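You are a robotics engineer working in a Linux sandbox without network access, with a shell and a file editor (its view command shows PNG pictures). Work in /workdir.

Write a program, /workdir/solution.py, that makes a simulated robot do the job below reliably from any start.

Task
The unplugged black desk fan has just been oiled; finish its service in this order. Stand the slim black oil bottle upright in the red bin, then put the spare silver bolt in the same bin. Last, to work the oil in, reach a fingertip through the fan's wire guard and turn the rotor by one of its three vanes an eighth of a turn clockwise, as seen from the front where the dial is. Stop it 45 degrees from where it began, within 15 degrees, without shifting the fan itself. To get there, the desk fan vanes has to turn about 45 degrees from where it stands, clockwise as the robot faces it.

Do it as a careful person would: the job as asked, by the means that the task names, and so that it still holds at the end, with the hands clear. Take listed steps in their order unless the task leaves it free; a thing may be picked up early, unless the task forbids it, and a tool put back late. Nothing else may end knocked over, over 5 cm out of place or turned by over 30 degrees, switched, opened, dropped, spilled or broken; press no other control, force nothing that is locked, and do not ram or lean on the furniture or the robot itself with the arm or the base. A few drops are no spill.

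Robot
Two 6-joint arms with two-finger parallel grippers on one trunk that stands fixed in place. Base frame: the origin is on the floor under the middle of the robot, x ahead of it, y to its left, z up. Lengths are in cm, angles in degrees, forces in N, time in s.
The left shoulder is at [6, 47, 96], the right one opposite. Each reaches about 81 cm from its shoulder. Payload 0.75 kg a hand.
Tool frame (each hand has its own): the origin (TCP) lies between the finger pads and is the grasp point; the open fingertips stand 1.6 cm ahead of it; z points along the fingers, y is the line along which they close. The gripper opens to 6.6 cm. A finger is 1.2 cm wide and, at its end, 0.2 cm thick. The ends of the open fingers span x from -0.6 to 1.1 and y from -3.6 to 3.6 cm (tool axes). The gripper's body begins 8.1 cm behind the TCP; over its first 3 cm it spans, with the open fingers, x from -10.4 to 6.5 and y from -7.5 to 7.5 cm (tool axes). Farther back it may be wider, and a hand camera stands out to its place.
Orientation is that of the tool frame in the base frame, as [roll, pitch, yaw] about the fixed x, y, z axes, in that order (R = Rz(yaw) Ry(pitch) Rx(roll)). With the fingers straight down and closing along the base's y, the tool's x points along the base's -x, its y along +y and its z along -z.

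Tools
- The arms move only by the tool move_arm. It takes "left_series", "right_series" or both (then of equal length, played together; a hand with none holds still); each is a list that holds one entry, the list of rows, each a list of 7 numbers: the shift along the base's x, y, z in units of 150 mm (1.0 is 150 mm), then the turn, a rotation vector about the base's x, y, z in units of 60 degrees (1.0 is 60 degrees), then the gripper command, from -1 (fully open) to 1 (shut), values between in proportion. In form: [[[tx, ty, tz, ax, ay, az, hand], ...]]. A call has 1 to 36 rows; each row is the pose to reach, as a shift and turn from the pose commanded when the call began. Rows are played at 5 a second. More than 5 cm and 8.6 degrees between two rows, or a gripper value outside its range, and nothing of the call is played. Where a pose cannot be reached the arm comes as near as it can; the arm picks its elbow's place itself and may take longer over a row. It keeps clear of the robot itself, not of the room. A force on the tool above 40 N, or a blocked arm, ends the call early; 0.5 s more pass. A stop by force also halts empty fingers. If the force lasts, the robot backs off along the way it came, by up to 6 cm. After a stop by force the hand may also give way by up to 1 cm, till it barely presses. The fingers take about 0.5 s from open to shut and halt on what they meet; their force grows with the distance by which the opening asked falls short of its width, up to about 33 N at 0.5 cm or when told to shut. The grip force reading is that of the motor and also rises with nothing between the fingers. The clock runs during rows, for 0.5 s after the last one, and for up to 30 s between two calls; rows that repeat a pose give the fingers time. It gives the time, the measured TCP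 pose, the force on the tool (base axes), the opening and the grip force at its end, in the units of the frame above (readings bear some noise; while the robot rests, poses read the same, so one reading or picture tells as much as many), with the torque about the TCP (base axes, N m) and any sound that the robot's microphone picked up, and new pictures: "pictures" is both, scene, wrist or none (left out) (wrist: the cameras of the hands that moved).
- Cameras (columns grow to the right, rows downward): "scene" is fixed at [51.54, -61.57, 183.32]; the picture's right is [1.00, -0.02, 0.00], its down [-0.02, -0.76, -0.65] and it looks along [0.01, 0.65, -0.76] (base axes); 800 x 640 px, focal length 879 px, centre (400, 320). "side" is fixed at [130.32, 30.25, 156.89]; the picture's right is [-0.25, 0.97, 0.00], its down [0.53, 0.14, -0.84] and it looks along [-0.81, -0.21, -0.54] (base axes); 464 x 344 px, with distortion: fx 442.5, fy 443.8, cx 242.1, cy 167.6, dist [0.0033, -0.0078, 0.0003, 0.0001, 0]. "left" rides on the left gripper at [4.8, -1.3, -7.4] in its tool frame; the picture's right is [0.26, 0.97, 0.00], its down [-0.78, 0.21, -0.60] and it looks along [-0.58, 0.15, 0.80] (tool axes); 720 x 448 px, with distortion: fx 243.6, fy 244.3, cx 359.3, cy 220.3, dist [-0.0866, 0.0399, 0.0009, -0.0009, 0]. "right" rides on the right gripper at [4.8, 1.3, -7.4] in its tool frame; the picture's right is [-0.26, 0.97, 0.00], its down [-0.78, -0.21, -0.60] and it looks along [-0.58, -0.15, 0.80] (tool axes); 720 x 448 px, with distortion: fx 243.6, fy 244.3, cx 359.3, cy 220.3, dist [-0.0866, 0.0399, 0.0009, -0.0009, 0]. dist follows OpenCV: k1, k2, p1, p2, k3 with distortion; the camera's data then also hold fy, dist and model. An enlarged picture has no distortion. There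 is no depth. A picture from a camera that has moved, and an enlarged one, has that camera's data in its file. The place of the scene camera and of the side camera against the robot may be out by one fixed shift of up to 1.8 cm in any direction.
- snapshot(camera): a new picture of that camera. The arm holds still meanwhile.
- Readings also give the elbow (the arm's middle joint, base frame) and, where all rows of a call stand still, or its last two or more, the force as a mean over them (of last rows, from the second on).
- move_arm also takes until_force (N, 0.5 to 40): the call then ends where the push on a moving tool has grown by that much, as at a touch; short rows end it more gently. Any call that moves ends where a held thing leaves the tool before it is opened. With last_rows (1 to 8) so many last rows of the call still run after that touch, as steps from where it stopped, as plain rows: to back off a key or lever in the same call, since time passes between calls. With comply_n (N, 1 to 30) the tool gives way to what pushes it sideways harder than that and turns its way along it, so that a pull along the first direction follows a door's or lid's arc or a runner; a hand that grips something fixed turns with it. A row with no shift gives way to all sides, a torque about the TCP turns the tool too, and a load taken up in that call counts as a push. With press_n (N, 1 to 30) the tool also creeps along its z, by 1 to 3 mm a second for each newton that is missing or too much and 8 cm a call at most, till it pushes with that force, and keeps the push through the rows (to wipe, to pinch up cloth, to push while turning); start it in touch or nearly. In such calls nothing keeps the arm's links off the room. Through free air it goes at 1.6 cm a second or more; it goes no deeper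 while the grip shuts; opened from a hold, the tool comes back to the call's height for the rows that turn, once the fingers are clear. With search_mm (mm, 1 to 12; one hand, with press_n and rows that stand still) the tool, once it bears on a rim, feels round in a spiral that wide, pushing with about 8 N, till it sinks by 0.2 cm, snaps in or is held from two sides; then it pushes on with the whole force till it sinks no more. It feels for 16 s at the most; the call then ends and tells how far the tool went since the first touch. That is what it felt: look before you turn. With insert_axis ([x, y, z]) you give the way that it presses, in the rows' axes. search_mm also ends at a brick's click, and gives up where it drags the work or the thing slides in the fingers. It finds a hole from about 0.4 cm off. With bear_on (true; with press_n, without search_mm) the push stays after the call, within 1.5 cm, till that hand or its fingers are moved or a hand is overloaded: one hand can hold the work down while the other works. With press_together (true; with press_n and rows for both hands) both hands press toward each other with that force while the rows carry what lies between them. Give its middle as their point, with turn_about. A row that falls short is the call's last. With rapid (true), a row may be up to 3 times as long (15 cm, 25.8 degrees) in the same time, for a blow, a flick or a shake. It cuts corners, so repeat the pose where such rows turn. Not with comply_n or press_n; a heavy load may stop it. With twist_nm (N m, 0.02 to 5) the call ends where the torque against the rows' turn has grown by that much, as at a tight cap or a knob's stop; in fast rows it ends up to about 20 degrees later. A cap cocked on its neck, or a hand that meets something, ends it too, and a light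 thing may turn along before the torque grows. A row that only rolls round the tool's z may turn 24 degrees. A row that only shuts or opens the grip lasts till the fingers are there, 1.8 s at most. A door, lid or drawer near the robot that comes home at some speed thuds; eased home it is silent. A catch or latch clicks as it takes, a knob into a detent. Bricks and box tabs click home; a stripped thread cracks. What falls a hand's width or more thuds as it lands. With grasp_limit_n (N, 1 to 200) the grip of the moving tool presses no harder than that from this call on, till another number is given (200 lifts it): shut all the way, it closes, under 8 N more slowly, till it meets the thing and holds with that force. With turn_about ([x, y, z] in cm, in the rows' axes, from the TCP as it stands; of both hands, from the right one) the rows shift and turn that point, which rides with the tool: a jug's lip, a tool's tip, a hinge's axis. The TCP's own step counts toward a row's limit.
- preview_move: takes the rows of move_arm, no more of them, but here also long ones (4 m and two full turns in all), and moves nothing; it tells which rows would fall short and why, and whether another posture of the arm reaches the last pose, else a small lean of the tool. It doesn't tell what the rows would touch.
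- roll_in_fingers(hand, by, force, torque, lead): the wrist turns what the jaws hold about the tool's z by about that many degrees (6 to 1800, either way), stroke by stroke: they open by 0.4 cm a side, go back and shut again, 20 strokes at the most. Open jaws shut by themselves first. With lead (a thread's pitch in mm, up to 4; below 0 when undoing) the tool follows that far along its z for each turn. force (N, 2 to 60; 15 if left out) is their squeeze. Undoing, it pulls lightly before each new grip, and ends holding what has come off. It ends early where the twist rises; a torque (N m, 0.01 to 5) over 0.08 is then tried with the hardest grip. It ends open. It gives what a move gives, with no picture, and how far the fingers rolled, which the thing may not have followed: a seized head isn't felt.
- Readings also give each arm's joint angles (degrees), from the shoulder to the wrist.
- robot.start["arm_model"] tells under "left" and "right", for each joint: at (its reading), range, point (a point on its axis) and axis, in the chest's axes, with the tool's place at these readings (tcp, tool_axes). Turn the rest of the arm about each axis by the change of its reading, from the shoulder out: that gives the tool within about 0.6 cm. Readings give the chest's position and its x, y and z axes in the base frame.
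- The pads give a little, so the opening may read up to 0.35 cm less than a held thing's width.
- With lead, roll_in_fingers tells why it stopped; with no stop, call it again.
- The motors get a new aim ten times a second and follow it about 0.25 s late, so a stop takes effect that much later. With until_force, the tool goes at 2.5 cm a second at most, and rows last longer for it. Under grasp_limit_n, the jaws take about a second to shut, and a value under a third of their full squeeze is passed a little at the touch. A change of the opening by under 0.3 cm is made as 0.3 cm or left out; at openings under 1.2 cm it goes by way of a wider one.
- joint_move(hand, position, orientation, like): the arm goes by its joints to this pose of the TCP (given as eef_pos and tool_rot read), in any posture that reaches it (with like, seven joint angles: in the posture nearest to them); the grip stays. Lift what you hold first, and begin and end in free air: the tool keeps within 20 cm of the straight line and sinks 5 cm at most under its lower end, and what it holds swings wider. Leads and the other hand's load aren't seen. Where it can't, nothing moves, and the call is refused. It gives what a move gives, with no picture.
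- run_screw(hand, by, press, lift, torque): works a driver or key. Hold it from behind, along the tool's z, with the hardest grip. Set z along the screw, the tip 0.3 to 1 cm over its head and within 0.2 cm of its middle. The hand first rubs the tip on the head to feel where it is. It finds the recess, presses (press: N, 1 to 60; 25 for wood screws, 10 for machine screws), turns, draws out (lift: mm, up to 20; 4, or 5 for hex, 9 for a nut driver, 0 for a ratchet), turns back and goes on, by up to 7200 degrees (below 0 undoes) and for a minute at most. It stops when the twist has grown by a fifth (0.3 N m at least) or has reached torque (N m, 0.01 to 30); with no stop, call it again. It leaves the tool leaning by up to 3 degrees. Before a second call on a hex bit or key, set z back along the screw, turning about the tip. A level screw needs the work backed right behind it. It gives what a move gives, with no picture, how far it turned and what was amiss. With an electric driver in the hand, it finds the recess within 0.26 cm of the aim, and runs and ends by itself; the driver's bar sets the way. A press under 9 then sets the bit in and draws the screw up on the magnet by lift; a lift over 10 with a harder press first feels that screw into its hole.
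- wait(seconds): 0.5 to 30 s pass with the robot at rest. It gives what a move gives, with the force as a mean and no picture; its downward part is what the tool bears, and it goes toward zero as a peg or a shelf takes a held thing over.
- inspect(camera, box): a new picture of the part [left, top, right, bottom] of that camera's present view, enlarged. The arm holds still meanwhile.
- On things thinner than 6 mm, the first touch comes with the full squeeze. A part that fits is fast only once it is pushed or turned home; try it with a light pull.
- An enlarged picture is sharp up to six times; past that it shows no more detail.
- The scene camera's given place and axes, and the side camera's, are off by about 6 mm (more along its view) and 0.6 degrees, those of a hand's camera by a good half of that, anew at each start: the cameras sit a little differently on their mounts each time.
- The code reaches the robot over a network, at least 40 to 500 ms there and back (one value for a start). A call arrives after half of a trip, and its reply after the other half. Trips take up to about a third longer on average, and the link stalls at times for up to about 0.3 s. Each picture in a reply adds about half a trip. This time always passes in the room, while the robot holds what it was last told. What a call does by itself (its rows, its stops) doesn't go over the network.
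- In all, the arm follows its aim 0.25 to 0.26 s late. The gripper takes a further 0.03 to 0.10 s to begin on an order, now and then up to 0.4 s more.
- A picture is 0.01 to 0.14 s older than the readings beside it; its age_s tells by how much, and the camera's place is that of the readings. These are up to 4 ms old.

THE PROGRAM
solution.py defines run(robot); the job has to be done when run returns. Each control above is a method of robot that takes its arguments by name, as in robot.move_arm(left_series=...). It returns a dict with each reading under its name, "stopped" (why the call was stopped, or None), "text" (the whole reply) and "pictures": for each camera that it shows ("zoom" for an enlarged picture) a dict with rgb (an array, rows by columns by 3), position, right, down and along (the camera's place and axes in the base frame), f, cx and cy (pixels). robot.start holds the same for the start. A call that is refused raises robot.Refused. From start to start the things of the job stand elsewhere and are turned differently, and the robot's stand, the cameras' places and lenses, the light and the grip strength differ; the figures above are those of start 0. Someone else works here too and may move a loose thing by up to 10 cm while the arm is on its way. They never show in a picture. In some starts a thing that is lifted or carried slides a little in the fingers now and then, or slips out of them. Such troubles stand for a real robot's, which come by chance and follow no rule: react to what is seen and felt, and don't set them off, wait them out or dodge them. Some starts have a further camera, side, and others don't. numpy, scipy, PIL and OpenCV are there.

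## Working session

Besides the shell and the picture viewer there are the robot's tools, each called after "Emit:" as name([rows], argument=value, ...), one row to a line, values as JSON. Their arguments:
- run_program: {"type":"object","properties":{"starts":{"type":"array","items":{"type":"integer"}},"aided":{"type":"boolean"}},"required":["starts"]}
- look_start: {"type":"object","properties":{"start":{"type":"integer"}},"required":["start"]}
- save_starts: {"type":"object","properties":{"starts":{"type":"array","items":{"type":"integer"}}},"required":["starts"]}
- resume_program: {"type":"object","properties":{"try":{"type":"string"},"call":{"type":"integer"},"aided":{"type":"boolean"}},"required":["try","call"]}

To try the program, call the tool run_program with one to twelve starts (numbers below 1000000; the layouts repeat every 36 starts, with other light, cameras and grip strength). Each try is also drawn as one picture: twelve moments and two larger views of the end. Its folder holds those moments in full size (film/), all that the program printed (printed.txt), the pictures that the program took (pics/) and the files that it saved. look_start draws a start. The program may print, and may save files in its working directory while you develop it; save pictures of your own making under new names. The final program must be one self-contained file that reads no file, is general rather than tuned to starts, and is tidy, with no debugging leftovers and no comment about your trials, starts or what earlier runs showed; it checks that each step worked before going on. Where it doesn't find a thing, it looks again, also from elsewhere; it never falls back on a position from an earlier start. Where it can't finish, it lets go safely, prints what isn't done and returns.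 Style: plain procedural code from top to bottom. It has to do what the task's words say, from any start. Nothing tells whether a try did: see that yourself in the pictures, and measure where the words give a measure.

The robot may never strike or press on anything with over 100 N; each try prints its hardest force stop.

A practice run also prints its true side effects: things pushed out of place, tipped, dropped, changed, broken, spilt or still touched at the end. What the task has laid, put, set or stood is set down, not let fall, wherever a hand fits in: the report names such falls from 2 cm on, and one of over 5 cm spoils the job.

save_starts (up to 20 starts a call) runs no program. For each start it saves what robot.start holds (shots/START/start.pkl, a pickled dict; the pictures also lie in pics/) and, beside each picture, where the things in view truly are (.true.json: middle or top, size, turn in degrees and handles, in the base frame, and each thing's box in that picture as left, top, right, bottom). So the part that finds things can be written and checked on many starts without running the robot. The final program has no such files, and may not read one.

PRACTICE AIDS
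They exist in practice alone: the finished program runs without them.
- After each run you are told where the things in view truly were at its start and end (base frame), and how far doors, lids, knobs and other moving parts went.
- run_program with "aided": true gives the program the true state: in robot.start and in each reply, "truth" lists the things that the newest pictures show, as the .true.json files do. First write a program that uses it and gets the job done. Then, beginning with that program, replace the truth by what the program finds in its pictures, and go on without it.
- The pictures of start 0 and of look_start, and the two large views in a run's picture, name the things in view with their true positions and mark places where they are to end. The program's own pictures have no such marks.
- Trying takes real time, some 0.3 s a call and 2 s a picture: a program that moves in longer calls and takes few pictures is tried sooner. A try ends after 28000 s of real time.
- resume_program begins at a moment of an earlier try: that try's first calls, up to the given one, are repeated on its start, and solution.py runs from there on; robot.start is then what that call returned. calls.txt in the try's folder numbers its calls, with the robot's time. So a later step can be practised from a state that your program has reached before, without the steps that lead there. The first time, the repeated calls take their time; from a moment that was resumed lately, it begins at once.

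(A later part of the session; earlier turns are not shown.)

```bash
cd /workdir && ls && ls src dev runs
```

```text
dev
mont.py
ov.py
pics
runs
shots
solution.py
src
start0
tr.py
v
dev:
e1.py
e10.py
e11.py
e12.py
e2.py
e3.py
e4.py
e5.py
e6.py
e7.py
e8.py
e9.py
fan1.py
fan2.py
fan3.py
fanX.pkl
fanX3.pkl
fing.pkl
fing1.py
fing2.py
lib0.py
models.py
plot.py
t1.py
t2.py
t3.py
t4.py
t5.py
vane1.py
vis0.py
x13.py
x14.py
xlib.py

runs:
002_start1
003_start1
004_start1
005_start1
006_start12
007_start12
008_start12
009_start12
010_start12
011_start12
012_start12
013_start12
014_start12
015_start12

src:
a_geom.py
b_arm.py
c_cam.py
d_fan.py
```

```bash
cd /workdir && cat src/a_geom.py src/b_arm.py
```

```text
"""Finish the service of the desk fan: bottle into the bin, bolt into the bin, rotor turned by 45 degrees.

Lengths are in cm and angles in degrees. A pose is a pair (position, rotation matrix).
"""
import cv2
import numpy as np
from scipy.spatial.transform import Rotation

X, Y, Z = np.eye(3)
OPEN = 6.6


class Trouble(Exception):
    """A step cannot be finished."""


# ---------------------------------------------------------------- geometry

def norm(v):
    return np.linalg.norm(v, axis=-1)


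def unit(v):
    v = np.asarray(v, float)
    return v / norm(v)[..., None]


def sind(a):
    return np.sin(np.radians(a))


def cosd(a):
    return np.cos(np.radians(a))


def angle(y, x):
    return np.degrees(np.arctan2(y, x))


def wrap(a, period=360):
    return (a + period / 2) % period - period / 2


def turn(vector):
    """Rotation matrices of rotation vectors."""
    vector = np.asarray(vector, float)
    return Rotation.from_rotvec(vector.reshape(-1, 3), degrees=True).as_matrix().reshape(*vector.shape, 3)


def about(axis, a):
    return turn(np.multiply.outer(a, axis))


def turn_vector(R):
    return Rotation.from_matrix(R).as_rotvec(degrees=True)


def heading(a):
    return np.stack([cosd(a), sind(a), 0 * np.asarray(a)], -1)


def segment(a, b, count):
    """Points along a straight edge, and its direction at each."""
    a, b = np.array(a, float), np.array(b, float)
    return a + (np.arange(count)[:, None] + 0.5) / count * (b - a), np.tile(unit(b - a), (count, 1))


def joined(parts):
    return [np.concatenate(column) for column in zip(*parts)]


# ---------------------------------------------------------------- arms

def tool_reading(reply, hand):
    return (np.array(reply[hand + "_eef_pos"], float),
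            Rotation.from_euler("xyz", reply[hand + "_tool_rot"], degrees=True).as_matrix())


def make_arm(start, hand):
    """An arm's dimensions and its state. 'lag' is how far each joint rests from its aim after rising and falling."""
    model = start["arm_model"][hand]
    point = np.array(model["point"])
    upper = point[3] - point[1]
    sign = np.sign(model["axis"][0][2])
    signs = np.array([sign, 1, 1, sign, 1, sign])
    arm = dict(hand=hand, shoulder=point[1] + start["chest position"], upper=norm(upper),
               fore=norm(point[5] - point[3]), tool=norm(model["tcp"] - point[5]),
               crank=angle(np.hypot(*upper[:2]) * np.sign(upper[0]), upper[2]) - model["at"][1],
               limits=np.sort(np.delete(model["range"], 2, 0) * signs[:, None]).T,
               lag=np.array([[-0.16, 0, 0.2, -0.2, 0.05, -0.22], [0.16, 2.3, 1.25, 0.2, 0.55, 0.22]]),
               way=np.zeros(6), q=np.delete(model["at"], 2) * signs, opening=start[hand + "_width"])
    take_reading(arm, start)
    arm["aim"] = arm["home"] = arm["q"]
    return arm


def take_reading(arm, reply):
    arm["reply"] = reply
    arm["pose"] = tool_reading(reply, arm["hand"])
    arm["width"] = reply[arm["hand"] + "_width"]
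    arm["q"] = inverse(arm, *arm["pose"], np.sign(reply[arm["hand"] + "_joint angles"][5]))


def linkage(arm, q):
    """Elbow, wrist, tool point and tool rotation at joint angles q."""
    waist = about(Z, q[..., 0])
    fore = waist @ about(Y, q[..., 1] + q[..., 2])
    elbow = arm["shoulder"] + arm["upper"] * (waist @ about(Y, q[..., 1] + arm["crank"]))[..., 2]
    wrist = elbow + arm["fore"] * fore[..., 2]
    R = fore @ about(Z, q[..., 3]) @ about(Y, q[..., 4]) @ about(Z, q[..., 5])
    return elbow, wrist, wrist + arm["tool"] * R[..., 2], R


def inverse(arm, p, R, branch=1):
    """Joint angles for tool poses, elbow up. Beyond reach the elbow comes out straight."""
    d = p - arm["tool"] * R[..., 2] - arm["shoulder"]
    a, b = arm["upper"], arm["fore"]
    bend = np.degrees(np.arccos(np.clip((norm(d) ** 2 - a * a - b * b) / (2 * a * b), -1, 1)))
    waist = angle(d[..., 1], d[..., 0])
    lean = angle(norm(d[..., :2]), d[..., 2]) - angle(b * sind(bend), a + b * cosd(bend))
    W = np.swapaxes(about(Z, waist) @ about(Y, lean + bend), -1, -2) @ R
    return np.stack([waist, lean - arm["crank"], bend + arm["crank"],
                     angle(branch * W[..., 1, 2], branch * W[..., 0, 2]),
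                     branch * np.degrees(np.arccos(np.clip(W[..., 2, 2], -1, 1))),
                     angle(branch * W[..., 2, 1], -branch * W[..., 2, 0])], -1)


def joint_margin(arm, q):
    """Degrees left to the joint limits, to a straight elbow and to a straight wrist."""
    to_limit = np.minimum(q - arm["limits"][0], arm["limits"][1] - q).min(-1) - 4
    return np.minimum(to_limit, np.minimum(q[..., 2] - arm["crank"] - 14, q[..., 4] - 10))


def play(robot, arm, path, opening=None, hold=0, look=False, learn=0.7, **options):
    """Run through a list of joint angles, aiming past each joint's dead band so that the tool gets there."""
    hand, before = arm["hand"], arm["q"]
    arm["opening"] = arm["opening"] if opening is None else opening
    aims, way, lag, last = [arm["aim"]], np.zeros(6), arm["q"] - arm["aim"], arm["q"]
    for q in path:
        moves = np.abs(q - last) > 0.04
        way = np.where(moves, np.sign(q - last), way)
        lag = np.where(way > 0, arm["lag"][0], np.where(way < 0, arm["lag"][1], lag))
        last = np.where(moves, q, last)
        _, _, p, R = linkage(arm, np.array([aims[-1], last - lag]))
        count = int(max(norm(p[1] - p[0]) / 4, norm(turn_vector(R[1] @ R[0].T)) / 7.5)) + 1
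        aims += list(np.linspace(aims[-1], last - lag, count + 1)[1:])
    aims += [aims[-1]] * hold
    for first in range(0, len(aims) - 1, 36):
        _, _, p, R = linkage(arm, np.array(aims[first:first + 37]))
        grip = np.full(len(p) - 1, np.clip(1 - 2 * arm["opening"] / OPEN, -1, 1))
        rows = np.column_stack([(p[1:] - p[0]) / 15, turn_vector(R[1:] @ R[0].T) / 60, grip])
        if look and first + 37 >= len(aims):
            options["pictures"] = "wrist"
        reply = robot.move_arm(**{hand + "_series": [rows.tolist()]}, **options)
        take_reading(arm, reply)
        if reply["stopped"] or "out of reach" in reply["text"]:
            arm["aim"], arm["way"] = arm["q"] - arm["lag"].mean(0), np.zeros(6)
            return False
    arm["aim"] = aims[-1]
    miss = np.clip(arm["q"] - last, -1.5, 1.5) * np.abs(way)
    reversed_nearby = (way * arm["way"] < 0) & (np.abs(arm["q"] - before).max() < 6)
    arm["lag"] += learn * miss * [(way > 0) | ~reversed_nearby, (way < 0) | ~reversed_nearby]
    arm["lag"][1] = np.maximum(arm["lag"][1], arm["lag"][0] + 0.1)
    arm["way"] = np.where(way != 0, way, arm["way"])
    return True


def straight(arm, start, goal, step):
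    """Joint angles along the straight way between two tool poses."""
    shift, swing = goal[0] - start[0], turn_vector(goal[1] @ start[1].T)
    count = int(max(norm(shift) / step, norm(swing) / (2.5 * step))) + 1
    share = np.arange(1, count + 1)[:, None] / count
    return inverse(arm, start[0] + share * shift, turn(share * swing) @ start[1])


def move(robot, arm, goal, step=2.0, **options):
    return play(robot, arm, straight(arm, arm["pose"], goal, step), **options)
```

```bash
cd /workdir && cat src/c_cam.py src/d_fan.py dev/xlib.py dev/x14.py
```

```text
# ---------------------------------------------------------------- cameras and edge fitting

AXES = ("right", "down", "along")
BINS = 12


def project(picture, points):
    d = np.asarray(points, float) - picture["position"]
    depth = np.maximum(d @ picture["along"], 0.3)
    x, y = d @ picture["right"] / depth, d @ picture["down"] / depth
    k1, k2, p1, p2, _ = picture.get("dist", np.zeros(5))
    r = np.minimum(x * x + y * y, 4)
    radial = 1 + k1 * r + k2 * r * r
    x, y = x * radial + 2 * p1 * x * y + p2 * (r + 2 * x * x), y * radial + p1 * (r + 2 * y * y) + 2 * p2 * x * y
    return np.stack([picture["f"] * x + picture["cx"], picture.get("fy", picture["f"]) * y + picture["cy"]], -1)


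def carried(camera, p, R):
    """The camera after its frame has been turned by R and shifted by p."""
    return {**camera, "position": R @ camera["position"] + p, **{k: R @ camera[k] for k in AXES}}


def edge_maps(rgb, mask):
    """Edge strength, freed of contrast, in one map for each direction."""
    image = cv2.GaussianBlur(np.sqrt(rgb.astype(np.float32) + 4), (0, 0), 0.7)
    gx, gy = cv2.Sobel(image, -1, 1, 0) / 8, cv2.Sobel(image, -1, 0, 1) / 8
    xx, yy, xy = (gx * gx).mean(2), (gy * gy).mean(2), (gx * gy).mean(2)
    energy = xx + yy + 1e-9
    strength = mask * energy / (cv2.GaussianBlur(energy, (0, 0), 2.5) + 4 * np.percentile(energy, 20) + 0.002)
    return [(strength * (0.5 + 0.5 * ((xx - yy) * cosd(a) + 2 * xy * sind(a)) / energy) ** 6).astype(np.float32)
            for a in np.arange(BINS) * 360 / BINS]


def edge_field(maps, blur):
    around = (2 * int(3 * blur + 4) + 1,) * 2
    field = np.array([cv2.GaussianBlur(m, (0, 0), blur) - 0.6 * cv2.blur(m, around) for m in maps])
    field[:, [0, -1]] = 0
    return field * np.float32(np.hypot(blur, 1))


def edge_response(field, pixels, normals):
    height = field.shape[1]
    layer = np.round(angle(normals[..., 1], normals[..., 0]) * BINS / 180) % BINS
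    u, v = pixels[..., 0] - 0.5, np.clip(pixels[..., 1] - 0.5, 0, height - 1) + layer * height
    return cv2.remap(field.reshape(BINS * height, -1), u.astype(np.float32), v.astype(np.float32), cv2.INTER_LINEAR)


def edge_pixels(picture, points, tangents):
    pixels = project(picture, points)
    along = unit(project(picture, points + 0.01 * tangents) - pixels + 1e-12)
    return pixels, along[..., ::-1] * [-1, 1]


def fit_edges(picture, model, spread, blurs, starts=100, mask=1):
    """Parameters, near zero by 'spread', that lay model(parameters) = (points, tangents, weights) on the edges."""
    spread, size = np.array(spread, float), len(spread)
    trials = np.random.default_rng(0).normal(size=(starts, size))
    trials[0] = best = np.zeros(size)
    maps = edge_maps(picture["rgb"], mask)
    for blur in blurs:
        field = edge_field(maps, blur)
        points, tangents, weights = model(best * spread)
        pixels, normals = edge_pixels(picture, points, tangents)
        slope = np.stack([100 * (project(picture, model((best + 0.01 * e) * spread)[0]) - pixels)
                          for e in np.eye(size)], -1)
        across = np.einsum("pk,pkn->pn", normals, slope)
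        products = (across[:, :, None] * across[:, None]).reshape(len(points), -1)
        prior = weights.sum() / 300
        for _ in range(10):
            places = pixels + ((trials - best) @ slope.reshape(-1, size).T).reshape(len(trials), -1, 2)
            here, ahead, behind = [weights * edge_response(field, places + k * normals, normals) for k in (0, 0.5, -0.5)]
            curvature = ((np.maximum(here, 0) + 0.03 * weights) @ products).reshape(-1, size, size) / (blur * blur + 1)
            pull = (ahead - behind) @ across - prior * trials
            trials = trials + np.linalg.solve(curvature + prior * np.eye(size), pull[..., None])[..., 0]
        scores = here.sum(1) - 0.5 * prior * (trials ** 2).sum(1)
        trials = trials[np.argsort(-scores)[:max(3, len(trials) // 3)]]
        best = trials[0]
    return best * spread, scores.max() / weights.sum()


# ---------------------------------------------------------------- hand cameras

FINGER_EDGES = [((0.81, 0, 1.6), (-0.16, 0, 1.57), 12), ((0.81, 0.18, 1.6), (1.7, 2.08, -2.72), 30),
                ((-0.16, -0.02, 1.57), (-2.41, 0.62, -4.72), 30), ((0.2, 0.17, -0.15), (-1.7, 0.7, -5.55), 15),
                ((-1.7, 0.7, -5.55), (0.28, 0.73, -5.53), 10), ((0.2, 0.17, -0.15), (0.8, 0.49, -3.22), 10)]
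FINGER_HULLS = [[(1, -0.2, 1.8), (-0.3, -0.2, 1.8), (1, 0.3, 1.8), (-2.8, 0.4, -5.5), (2.1, 2.7, -3.7),
                 (2.1, 0.5, -3.7), (-2, 3, -5.5)],
                [(2.1, 2.7, -3.7), (2.1, 0.5, -3.7), (3.3, 0.6, -4.6), (3.3, 3, -4.6), (3.3, 0.6, -6), (2.5, 3, -6),
                 (-2.8, 0.4, -5.5), (-2, 3, -6)]]


def calibrate(arm, picture):
    """Find the hand camera's true place on the tool from the fingers in its picture; returns how well they fit."""
    p, R = arm["pose"]
    camera = carried(picture, -R.T @ p, R.T)
    points, tangents = joined([segment(*edge) for edge in FINGER_EDGES])
    points = points + Y * arm["width"] / 2
    points, tangents = [np.r_[v, v * [1, -1, 1]] for v in (points, tangents)]
    eye = camera["position"]

    def model(x):
        return (points - eye) @ turn(x[:3]).T + eye + x[3:], tangents, np.ones(len(points))

    x, score = fit_edges(camera, model, [0.35, 0.35, 0.35, 0.4, 0.3, 0.45], (8, 4, 2, 1))
    back = turn(-x[:3])
    arm["mount"] = {"position": eye - back @ x[3:], **{k: back @ camera[k] for k in AXES}}
    return score


def hand_view(arm, picture=None):
    """A hand camera's picture with its calibrated place, and a mask of what the fingers leave free."""
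    camera = {**(picture or arm["reply"]["pictures"][arm["hand"]]), **arm["mount"]}
    free = np.ones(camera["rgb"].shape[:2], np.uint8)
    for hull in FINGER_HULLS:
        for side in (-1, 1):
            outline = project(camera, (hull + Y * arm["width"] / 2) * [1, side, 1])
            cv2.fillConvexPoly(free, cv2.convexHull(outline.astype(np.int32)), 0)
    return {**carried(camera, *arm["pose"]), "free": free}


# ---------------------------------------------------------------- the fan
# Its frame lies in the middle of the guard's rim, with x along the shaft, away from the dial.
# Angles round the shaft count anticlockwise from the right, as seen from the front.

def outward(a):
    return np.stack([0 * np.asarray(a), -cosd(a), sind(a)], -1)


def guard_edges():
    """Badge, middle ring, rim and wires: points, tangents, facing, weights and half widths."""
    parts = []
    a = np.arange(0, 360, 2.5)
    for x, r, half, facing, weight in ((-4.44, 3.95, 0, (-1, 0), 1), (-3.81, 8.45, 0, (-1, 0.15), 2),
                                       (0, 13.23, 0.3, (-0.6, 1), 2)):
        parts.append((x * X + r * outward(a), outward(a + 90), unit(facing[0] * X + facing[1] * outward(a)),
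                      np.full(len(a), weight), half * (-1) ** np.arange(len(a))))
    wire = [(-4.23, 4.15), (-3.72, 8.5), (-3.54, 9.9), (-3.18, 10.9), (-2.35, 11.87), (-1.48, 12.43), (-0.5, 12.76)]
    a = np.arange(0, 360, 7.5)
    for first, second, count in zip(wire, wire[1:], (4, 1, 1, 1, 1, 1)):
        for (x, r), (dx, dr) in zip(*segment(first, second, count)):
            parts.append((x * X + r * outward(a), dx * X + dr * outward(a), dx * outward(a) - dr * X,
                          np.full(len(a), 1.4 if count == 1 else 1), 0 * a))
    return joined(parts)


def fit_guard(view, fan, pivot, spread, blurs, starts):
    """The fan's pose in a picture, from a guess that is right to 'spread' (degrees about the pivot, cm)."""
    points, tangents, facing, weights, half = guard_edges()
    points, tangents = points @ fan[1].T + fan[0], tangents @ fan[1].T
    to_eye = unit(view["position"] - points)
    weights = weights * np.clip(((facing @ fan[1].T * to_eye).sum(1) + 0.05) / 0.3, 0, 1)
    points = points + half[:, None] * unit(np.cross(tangents, to_eye))
    middle = np.array(view["rgb"].shape[1::-1]) / 2
    seen = (weights > 0) & (np.abs(project(view, points) - middle) < middle + 20).all(1) & (to_eye @ view["along"] < -0.3)
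    if seen.sum() < 30:
        return fan, 0
    points, tangents, weights = points[seen] - pivot, tangents[seen], weights[seen]

    def model(x):
        return points @ turn(x[:3]).T + pivot + x[3:], tangents @ turn(x[:3]).T, weights

    x, score = fit_edges(view, model, np.repeat(spread, 3), blurs, starts, view.get("free", 1))
    return (turn(x[:3]) @ (fan[0] - pivot) + pivot + x[3:], turn(x[:3]) @ fan[1]), score


import pickle
np.set_printoptions(precision=2,suppress=True,linewidth=200)
TIP=np.array([.32,3.37,1.6]); FAX=np.array([0,-sind(14.7),cosd(14.7)]); FN=np.array([0,-cosd(14.7),-sind(14.7)])
def truth(r,name): return [t for t in r['truth'] if name in t['name'] and 'centre' in t][0]
def section(fan,pts):
    Q=(np.array(pts)-fan[0])@fan[1]; return np.stack([Q[...,0],np.hypot(Q[...,1],Q[...,2]),angle(Q[...,2],-Q[...,1])],-1)
def slot_pose(fan,a,tilt,d,side,M=(-2.78,11.87)):
    z=cosd(tilt)*X-sind(tilt)*outward(a); x=-outward(a+90); R=np.column_stack([x,np.cross(z,x),z])
    return fan[0]+fan[1]@(M[0]*X+M[1]*outward(a)+R@(d*FAX+side*FN-TIP)),fan[1]@R
def gaps(fan,pose):
    p,R=pose; tip=section(fan,p+R@TIP); back=section(fan,p+R@(TIP-3*FAX)); ax=angle(back[1]-tip[1],tip[0]-back[0])
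    u=np.array([cosd(ax),-sind(ax)]); n=np.array([sind(ax),cosd(ax)]); D=np.array([-3.4,11.45])-tip[:2]; C=np.array([-2.16,12.29])-tip[:2]
    return tip,ax,np.array([-D@n-.09+.158*D@u,C@n-.09+.158*C@u])
def run(robot):
    arm=make_arm(robot.start,'right'); print('cal',calibrate(arm,robot.start['pictures']['right']))
    fan=(np.array(truth(robot.start,'vanes')['centre']),np.eye(3)); log=[]
    def go(a,tilt,d,wide=False,tag='',learn=0.7):
        nonlocal fan
        goal=slot_pose(fan,a,tilt,d,0); ok=move(robot,arm,goal,step=0.5 if learn<.5 else 1,look=True,learn=learn)
        p,R=arm['pose']; e=R.T@(p+R@TIP-goal[0]-goal[1]@TIP)
        fan,sc=fit_guard(hand_view(arm),fan,p+R@TIP,(2.5,.8) if wide else (.8,.25),(6,3,2,1.3) if wide else (3,2,1.3),300 if wide else 30)
        t=truth(arm['reply'],'vanes'); tip,ax,g=gaps(fan,arm['pose'])
        print(tag,'' if ok else 'STOP','a %d d %.1f'%(a,d),'err',e,'sc %.2f'%sc,'tip',tip,'ax %.1f'%ax,'gaps',g,'fan',fan[0],'true',t['pivot'],t['axis'],t['now'])
        log.append((tag,(a,tilt,d),arm['pose'],fan,sc,arm['reply']))
        return t['now']
    q=inverse(arm,*slot_pose(fan,12,45,-9,0)); play(robot,arm,np.linspace(arm['q'],q,25)[1:])
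    go(12,45,-6,True); go(12,45,-3,True)
    for d in(-1.5,0,1): go(12,45,d,tag='in')
    go(10,45,1.8,tag='in',learn=0); go(8,45,2.5,tag='in',learn=0)
    for a in np.arange(4,-45,-4):
        if go(a,45,2.5,tag='cw',learn=0)>45: break
    for d in(1.8,1,-1,-4): go(a,45,d,tag='out',learn=0)
    pickle.dump((arm['mount'],log),open('log.pkl','wb'))
```

```bash
cd /workdir && cat runs/015_start12/printed.txt | cut -c1-260; ls runs/015_start12 runs/015_start12/pics | head -80; cat dev/vane1.py; cat mont.py; cat dev/vis0.py
```

```text
cal 1.5188268411242114
  a 12 d -6.0 err [-0.12 -0.04  0.05] sc 0.50 tip [-8.4  13.93  9.98] ax 31.2 gaps [0.32 2.72] fan [ 70.09 -20.9  112.98] true [72.0, -20.0, 111.5] [1.0, 0.0, 0.0] -0.0
  a 12 d -3.0 err [-0.19 -0.09  0.03] sc 0.40 tip [-5.07 13.38 13.62] ax 30.4 gaps [1.11 0.92] fan [ 69.92 -20.97 112.93] true [72.0, -20.0, 111.5] [1.0, 0.0, 0.0] -0.0
in  a 12 d -1.5 err [ 0.13  0.02 -0.  ] sc 0.41 tip [-4.21 12.65 10.7 ] ax 29.9 gaps [0.76 0.93] fan [ 69.9  -20.9  112.88] true [72.0, -20.0, 111.5] [1.0, 0.0, 0.0] -0.0
in  a 12 d 0.0 err [0.1  0.01 0.03] sc 0.40 tip [-2.74 11.99 11.71] ax 29.6 gaps [0.66 0.51] fan [ 69.76 -20.74 112.85] true [72.0, -20.0, 111.5] [1.0, 0.0, 0.0] -0.0
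in  a 12 d 1.0 err [0.07 0.01 0.02] sc 0.40 tip [-1.79 11.2  11.79] ax 31.0 gaps [0.28 0.52] fan [ 69.77 -20.9  112.91] true [72.0, -20.0, 111.5] [1.0, 0.0, 0.0] -0.0
in  a 10 d 1.8 err [ 0.12 -0.    0.04] sc 0.48 tip [-1.21 10.98  9.52] ax 30.4 gaps [0.28 0.32] fan [ 69.85 -20.87 112.86] true [72.0, -20.0, 111.5] [1.0, 0.0, 0.0] -0.0
in  a 8 d 2.5 err [0.   0.01 0.03] sc 0.42 tip [-0.42 10.42  8.74] ax 31.6 gaps [0.11 0.2 ] fan [ 69.85 -21.03 113.06] true [72.0, -20.0, 111.5] [1.0, 0.0, 0.0] -0.0
cw  a 4 d 2.5 err [-0.31 -0.22 -0.15] sc 0.42 tip [-0.69 10.76  5.55] ax 30.1 gaps [0.24 0.18] fan [ 69.97 -21.15 113.05] true [72.0, -20.0, 111.5] [1.0, 0.0, 0.0] -0.0
cw  a 0 d 2.5 err [ 0.04 -0.11  0.02] sc 0.39 tip [-0.54 10.59  0.26] ax 30.4 gaps [0.16 0.2 ] fan [ 70.01 -21.23 112.99] true [72.0, -20.0, 111.5] [1.0, 0.0, 0.0] -0.1
cw  a -4 d 2.5 err [-0.14 -0.2  -0.09] sc 0.44 tip [-0.63 10.63 -3.37] ax 29.8 gaps [0.14 0.25] fan [ 70.02 -21.39 112.85] true [72.0, -20.0, 111.5] [1.0, 0.0, 0.0] -0.1
cw  a -8 d 2.5 err [ 0.05  0.04 -0.04] sc 0.41 tip [-0.67 10.47 -7.78] ax 30.6 gaps [0.   0.37] fan [ 70.03 -21.48 112.57] true [72.0, -20.0, 111.5] [1.0, 0.0, 0.0] 4.1
cw  a -12 d 2.5 err [0.15 0.16 0.04] sc 0.43 tip [ -0.71  10.34 -12.65] ax 30.7 gaps [-0.13  0.49] fan [ 70.11 -21.59 112.47] true [72.0, -20.0, 111.5] [1.0, 0.0, 0.0] 7.2
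cw  a -16 d 2.5 err [0.18 0.18 0.06] sc 0.42 tip [ -0.77  10.41 -16.98] ax 30.6 gaps [-0.09  0.48] fan [ 70.19 -21.61 112.39] true [72.0, -20.0, 111.5] [1.0, 0.0, 0.0] 10.3
cw  a -20 d 2.5 err [-0.07  0.16  0.  ] sc 0.47 tip [ -0.68  10.38 -19.42] ax 31.1 gaps [-0.05  0.42] fan [ 70.23 -21.72 112.34] true [72.0, -20.0, 111.5] [1.0, 0.0, 0.0] 12.7
cw  a -24 d 2.5 err [-0.28  0.02 -0.05] sc 0.48 tip [ -0.69  10.57 -22.48] ax 30.3 gaps [0.08 0.31] fan [ 70.22 -21.79 112.32] true [72.0, -20.0, 111.5] [1.0, 0.0, 0.0] 15.7
cw  a -28 d 2.5 err [-0.61 -0.07 -0.15] sc 0.51 tip [ -0.71  10.73 -24.26] ax 30.0 gaps [0.21 0.22] fan [ 70.22 -21.8  112.22] true [72.0, -20.0, 111.5] [1.0, 0.0, 0.0] 17.9
cw  a -32 d 2.5 err [-0.17  0.01  0.04] sc 0.55 tip [ -0.64  10.62 -32.31] ax 30.1 gaps [0.13 0.25] fan [ 70.24 -21.82 112.33] true [72.0, -20.0, 111.5] [1.0, 0.0, 0.0] 27.6
cw  a -36 d 2.5 err [-0.51 -0.07 -0.03] sc 0.54 tip [ -0.63  10.6  -33.3 ] ax 30.0 gaps [0.11 0.27] fan [ 70.27 -21.87 112.23] true [72.0, -20.0, 111.5] [1.0, 0.0, 0.0] 28.7
cw  a -40 d 2.5 err [-0.01  0.03  0.02] sc 0.50 tip [ -0.62  10.46 -40.12] ax 30.0 gaps [-0.01  0.37] fan [ 70.23 -21.97 112.18] true [72.0, -20.0, 111.5] [1.0, 0.0, 0.0] 36.4
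cw  a -44 d 2.5 err [0.18 0.2  0.11] sc 0.55 tip [ -0.62  10.35 -44.18] ax 30.9 gaps [-0.07  0.41] fan [ 70.22 -21.97 112.11] true [72.0, -20.0, 111.5] [1.0, 0.0, 0.0] 40.4
out  a -44 d 1.8 err [ 0.32 -0.04 -0.08] sc 0.57 tip [ -1.31  10.99 -45.72] ax 30.1 gaps [0.25 0.38] fan [ 70.27 -21.99 112.06] true [72.0, -20.0, 111.5] [1.0, 0.0, 0.0] 40.4
out  a -44 d 1.0 err [0.37 0.3  0.01] sc 0.60 tip [ -2.19  11.15 -46.88] ax 30.2 gaps [0.07 0.82] fan [ 70.26 -21.98 112.07] true [72.0, -20.0, 111.5] [1.0, 0.0, 0.0] 40.4
out  a -44 d -1.0 err [0.39 0.23 0.08] sc 0.60 tip [ -3.83  12.12 -46.06] ax 30.6 gaps [0.39 1.11] fan [ 70.34 -22.01 112.04] true [72.0, -20.0, 111.5] [1.0, 0.0, 0.0] 40.4
out  a -44 d -4.0 err [0.25 0.35 0.15] sc 0.61 tip [ -6.4   13.41 -44.49] ax 31.2 gaps [0.6  1.81] fan [ 70.46 -22.2  111.98] true [72.0, -20.0, 111.5] [1.0, 0.0, 0.0] 40.4
runs/015_start12:
calls.txt
film
film.png
log.pkl
pics
printed.txt
solution.py

runs/015_start12/pics:
000_left.json
000_left.png
000_right.json
000_right.png
000_scene.json
000_scene.png
000_side.json
000_side.png
003_right.json
003_right.png
004_right.json
004_right.png
005_right.json
005_right.png
006_right.json
006_right.png
008_right.json
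008_right.png
009_right.json
009_right.png
010_right.json
010_right.png
011_right.json
011_right.png
013_right.json
013_right.png
014_right.json
014_right.png
015_right.json
015_right.png
016_right.json
016_right.png
018_right.json
018_right.png
019_right.json
019_right.png
020_right.json
020_right.png
021_right.json
021_right.png
023_right.json
023_right.png
024_right.json
024_right.png
025_right.json
025_right.png
026_right.json
026_right.png
028_right.json
028_right.png
029_right.json
029_right.png
030_right.json
030_right.png
031_right.json
031_right.png
from models import *
import fan1
np.set_printoptions(linewidth=200,suppress=True,precision=2)
V=[v for v in fan1.views() if v[0] not in('s1',)]; X=pickle.load(open('fanX3.pkl','rb'))[1]
# tip radius, (x,a) of cw and ccw corners, same at r=8, r=4.5
SH=np.array([11.3,-1.4,-30,1.4,30,-1.3,-30,1.3,30,-1.0,-30,1.0,30,0])
def vane(sh):
    parts=[]
    for k in range(3):
        s=(np.arange(24)+.5)/24; f=lambda s:circle(sh[1]+s*(sh[3]-sh[1])+sh[13]*4*s*(1-s),sh[0],120*k+sh[2]+s*(sh[4]-sh[2]))[0]
        parts.append((f(s),(f(s+1e-3)-f(s))/np.linalg.norm(f(s+1e-3)-f(s),axis=1)[:,None]))
        pt=lambda x,r,a:circle(x,r,np.array(a+120.*k))[0]
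        for o in(0,2):
            parts.append(seg(pt(sh[1+o],sh[0],sh[2+o]),pt(sh[5+o],8,sh[6+o]),10)); parts.append(seg(pt(sh[5+o],8,sh[6+o]),pt(sh[9+o],4.5,sh[10+o]),8))
    return [np.concatenate(v) for v in zip(*parts)]
items=[]
for (n,c,hub,mask,hand),x in zip(V,X):
    def mod(sh,_,c=c,hub=hub,x=x):
        P,T=vane(sh); P,T=fan1.place(x,c,hub,P*1.011,T); return P,T,np.ones(len(P))
    items.append([c,mask,mod,np.zeros(1),np.ones(1)])
sh=bundle(items,SH,np.array([.5,.5,4,.5,4,.5,4,.5,4,.5,4,.5,4,.3]),(6,4,3,2,1),10)
for v,it in zip(V,items): cv2.imwrite(f'../v/f_{v[0]}.png',draw(it[0],it[2](sh,it[3])[0],r=1.5))
import sys,cv2,numpy as np
out,cols,w,h=sys.argv[1],int(sys.argv[2]),int(sys.argv[3]),int(sys.argv[4])
ims=[]
for f in sys.argv[5:]:
    m=cv2.imread(f); s=min(w/m.shape[1],h/m.shape[0]); m=cv2.resize(m,None,fx=s,fy=s,interpolation=cv2.INTER_AREA if s<1 else cv2.INTER_CUBIC)
    c=np.zeros((h,w,3),np.uint8); c[:m.shape[0],:m.shape[1]]=m[:h,:w]; cv2.putText(c,f.split('/')[-1][:-4],(4,14),0,0.5,(0,255,255),1); ims.append(c)
while len(ims)%cols: ims.append(np.zeros_like(ims[0]))
cv2.imwrite(out,np.vstack([np.hstack(ims[i:i+cols]) for i in range(0,len(ims),cols)]))
import numpy as np, cv2, pickle
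from scipy.spatial.transform import Rotation as Rot
from scipy.optimize import least_squares, minimize
from scipy.ndimage import map_coordinates
import sys; sys.path.insert(0,'/workdir/dev')
from lib0 import rpy,rv,torv,unit,frame,proj,rays
def toolcam(r,h,c=None):
    """camera expressed in the read tool frame"""
    c=dict(c or r['pictures'][h]); R=rpy(r[h+'_tool_rot']); p=np.array(r[h+'_eef_pos'])
    c['position']=R.T@(np.array(c['position'])-p)
    for k in('right','down','along'): c[k]=R.T@np.array(c[k])
    return c
def moved(c,R,t):
    c=dict(c); c['position']=R@np.array(c['position'])+t
    for k in('right','down','along'): c[k]=R@np.array(c[k])
    return c

def edge_fields(rgb,sigmas,mask=None):
    img=cv2.GaussianBlur(np.sqrt(rgb.astype(np.float32)+4),(0,0),0.7)
    gx=cv2.Sobel(img,-1,1,0)/8; gy=cv2.Sobel(img,-1,0,1)/8
    xx,yy,xy=(gx*gx).mean(2),(gy*gy).mean(2),(gx*gy).mean(2)
    e=xx+yy
    norm=cv2.GaussianBlur(e,(0,0),2.5)+4*np.percentile(e,20)+0.002
    F=np.dstack([xx-yy,2*xy])/norm[...,None]
    if mask is not None: F[~mask]=0
    return [cv2.GaussianBlur(F.astype(np.float32),(0,0),s) for s in sigmas]
def sample(F,uv):
    sh=uv.shape[:-1]; m=(uv.reshape(-1,sh[-1],2)-0.5).astype(np.float32)
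    return cv2.remap(F,m,None,cv2.INTER_LINEAR,borderMode=cv2.BORDER_CONSTANT).reshape(*sh,*F.shape[2:])
def fit_edges(pic,model,x0,spread,sigmas=(6,3,1.5,0.7),starts=200,mask=None,seed=0,stiff=1.0):
    """model(x) -> points, tangents, weights"""
    x0=np.array(x0,float); spread=np.array(spread,float); n=len(x0)
    Z=np.random.default_rng(seed).normal(size=(starts,n)); Z[0]=0; zc=np.zeros(n)
    for F,sg in zip(edge_fields(pic['rgb'],sigmas,mask),sigmas):
        x=x0+spread*zc; P,T,w=model(x); uv=proj(pic,P); t=proj(pic,P+0.01*T)-uv
        t/=np.linalg.norm(t,axis=1,keepdims=True)+1e-12; N=np.stack([-t[:,1],t[:,0]],1)
        J=np.stack([(proj(pic,model(x+spread*e*0.01)[0])-uv)*100 for e in np.eye(n)],-1)
        Jn=np.einsum('pk,pkn->pn',N,J); D=np.stack([N[:,0]**2-N[:,1]**2,2*N[:,0]*N[:,1]],1)*w[:,None]
        s2=sg*sg+1.0; gain=np.sqrt(s2); lam=stiff*w.sum()/100
        for it in range(10):
            U=uv+np.einsum('pkn,zn->zpk',J,Z-zc)
            s,a,b=[(sample(F,U+o*N)*D).sum(-1)*gain for o in(0,0.5,-0.5)]
            H=np.einsum('zp,pn,pm->znm',np.maximum(s,0)+0.05*w,Jn,Jn,optimize=True)/s2+lam*np.eye(n)
            Z=Z+1.3*np.linalg.solve(H,((a-b)@Jn-lam*Z)[...,None])[...,0]
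        score=s.sum(1)-0.5*lam*(Z*Z).sum(1)
        Z=Z[np.argsort(-score)[:max(3,len(Z)//3)]]; zc=Z[0].copy()
    return x0+spread*zc,score.max()/w.sum()
def draw(pic,P,col=(0,0,255),m=None,k=1,r=1):
    if m is None: m=cv2.resize(np.ascontiguousarray(pic['rgb'][:,:,::-1]),None,fx=k,fy=k,interpolation=cv2.INTER_CUBIC)
    for u in proj(pic,P).reshape(-1,2):
        if np.abs(u).max()<3000: cv2.circle(m,tuple(int(v*16) for v in u*k-.5),int(r*16),col,-1,cv2.LINE_AA,4)
    return m
def seg(a,b,n):
    a=np.array(a,float); b=np.array(b,float); s=(np.arange(n)[:,None]+.5)/n
    return a+s*(b-a),np.tile(unit(b-a),(n,1))
def circle(x,r,a):
    a=np.radians(a); return np.stack([x+0*a,-r*np.cos(a),r*np.sin(a)],-1),np.stack([0*a,np.sin(a),np.cos(a)],-1)

BINS=12
def edge_maps(rgb,mask=None):
    img=cv2.GaussianBlur(np.sqrt(rgb.astype(np.float32)+4),(0,0),0.7)
    gx=cv2.Sobel(img,-1,1,0)/8; gy=cv2.Sobel(img,-1,0,1)/8
    xx,yy,xy=(gx*gx).mean(2),(gy*gy).mean(2),(gx*gy).mean(2)
    e=xx+yy+1e-9
    strength=e/(cv2.GaussianBlur(e,(0,0),2.5)+4*np.percentile(e,20)+0.002)
    if mask is not None: strength=strength*mask
    return [(strength*(0.5+0.5*((xx-yy)*np.cos(a)+2*xy*np.sin(a))/e)**6).astype(np.float32) for a in np.arange(BINS)*2*np.pi/BINS]
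def edge_field(maps,s):
    F=np.array([cv2.GaussianBlur(m,(0,0),s)-0.6*cv2.blur(m,(int(3*s+4)*2+1,)*2) for m in maps])*np.hypot(s,1)
    F[:,[0,-1]]=0
    return F
def look(F,uv,N):
    H=F.shape[1]; b=np.round(np.arctan2(N[:,1],N[:,0])*BINS/np.pi)%BINS
    u=(uv[...,0]-0.5).astype(np.float32); v=(np.clip(uv[...,1]-0.5,0,H-1)+b*H).astype(np.float32)
    return cv2.remap(F.reshape(BINS*H,-1),np.atleast_2d(u),np.atleast_2d(v),cv2.INTER_LINEAR)
def linearise(pic,model,x,spread):
    P,T,w=model(x); uv=proj(pic,P); t=proj(pic,P+0.01*T)-uv
    t/=np.linalg.norm(t,axis=1,keepdims=True)+1e-12; N=np.stack([-t[:,1],t[:,0]],1)
    J=np.stack([(proj(pic,model(x+spread*e*0.01)[0])-uv)*100 for e in np.eye(len(x))],-1)
    return uv,N,J,w
def fit_edges(pic,model,x0,spread,sigmas=(6,3,1.5,0.7),starts=200,mask=None,seed=0,stiff=1.0):
    x0=np.array(x0,float); spread=np.array(spread,float); n=len(x0)
    Z=np.random.default_rng(seed).normal(size=(starts,n)); Z[0]=0; zc=np.zeros(n)
    maps=edge_maps(pic['rgb'],mask)
    for sg in sigmas:
        F=edge_field(maps,sg); uv,N,J,w=linearise(pic,model,x0+spread*zc,spread)
        Jn=np.einsum('pk,pkn->pn',N,J); JJ=(Jn[:,:,None]*Jn[:,None]).reshape(len(w),-1); lam=stiff*w.sum()/300
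        for it in range(10):
            U=uv+((Z-zc)@J.reshape(-1,n).T).reshape(len(Z),-1,2)
            s,a,b=[look(F,U+o*N,N)*w for o in(0,0.5,-0.5)]
            H=((np.maximum(s,0)+0.03*w)@JJ).reshape(-1,n,n)/(sg*sg+1)+lam*np.eye(n)
            Z=Z+np.linalg.solve(H,((a-b)@Jn-lam*Z)[...,None])[...,0]
        score=s.sum(1)-0.5*lam*(Z*Z).sum(1)
        Z=Z[np.argsort(-score)[:max(3,len(Z)//3)]]; zc=Z[0].copy()
    return x0+spread*zc,score.max()/w.sum()
def bundle(items,sh,ssh,sigmas,iters=12):
    """items: list of [pic,mask,model(sh,x)->P,T,w, x, spread]; shared shape parameters sh"""
    sh=np.array(sh,float); sh0=sh.copy(); ns=len(sh); maps=[edge_maps(it[0]['rgb'],it[1]) for it in items]
    for sg in sigmas:
        Fs=[edge_field(m,sg).astype(np.float32) for m in maps]
        for k in range(iters):
            n=ns+sum(len(it[3]) for it in items); H=np.eye(n)*1.0; g=np.zeros(n); g[:ns]=-(sh-sh0)/ssh; o=ns; tot=[]
            for it,F in zip(items,Fs):
                m=len(it[3]); idx=np.r_[:ns,o:o+m]
                uv,N,J,w=linearise(it[0],lambda y:it[2](y[:ns],y[ns:]),np.r_[sh,it[3]],np.r_[ssh,it[4]])
                Jn=np.einsum('pk,pkn->pn',N,J); s,a,b=[look(F,uv+d*N,N)[0]*w for d in(0,.5,-.5)]
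                H[np.ix_(idx,idx)]+=(Jn.T*(np.maximum(s,0)+0.03*w))@Jn/(sg*sg+1); g[idx]+=(a-b)@Jn; g[o:o+m]-=it[3]/it[4]; o+=m; tot.append(s.sum()/w.sum())
            d=np.linalg.solve(H,g); sh+=d[:ns]*ssh; o=ns
            for it in items: m=len(it[3]); it[3]=it[3]+d[o:o+m]*it[4]; o+=m
        print(sg,np.round(sh,2),np.round(tot,2))
    return sh
```

```bash
cd /workdir && python mont.py v/m.png 4 400 320 $(for i in $(seq 0 19); do echo shots/$i/pics/000_scene.png; done) && python -c "
import json
for i in range(20):
    t=json.load(open(f'shots/{i}/pics/000_scene.true.json'))['things']
    if i==0: print(json.dumps(t)[:3000])
"
```

```text
[{"name": "sealed contact oil bottle", "centre": [61.9, 5.4, 91.5], "size": [3.5, 3.5, 13.0], "yaw": 70.0, "tilt": 0, "foot_top_z": [85.0, 98.0], "box": [443, 343, 474, 417]}, {"name": "rework bin", "top": [66.0, 20.6, 85.3], "size": [10.4, 15.0], "yaw": -60.0}, {"name": "bolt", "centre": [55.5, -8.7, 85.9], "size": [5.8, 2.0, 1.7], "yaw": -67.0, "tilt": 0, "foot_top_z": [85.0, 86.7], "box": [395, 476, 425, 521]}, {"name": "rework bin", "centre": [66.0, 20.6, 88.0], "size": [11.5, 16.0, 6.0], "yaw": -60.0, "tilt": 0, "foot_top_z": [85.0, 91.0], "box": [412, 249, 550, 362]}, {"name": "desk fan vanes", "centre": [69.3, -15.0, 111.5], "moves": "turns", "axis": [1.0, 0.0, 0.0], "pivot": [72.0, -15.0, 111.5], "now": -0.0, "shut_open": [0.0, 180.0], "box": [524, 310, 605, 546]}]
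```

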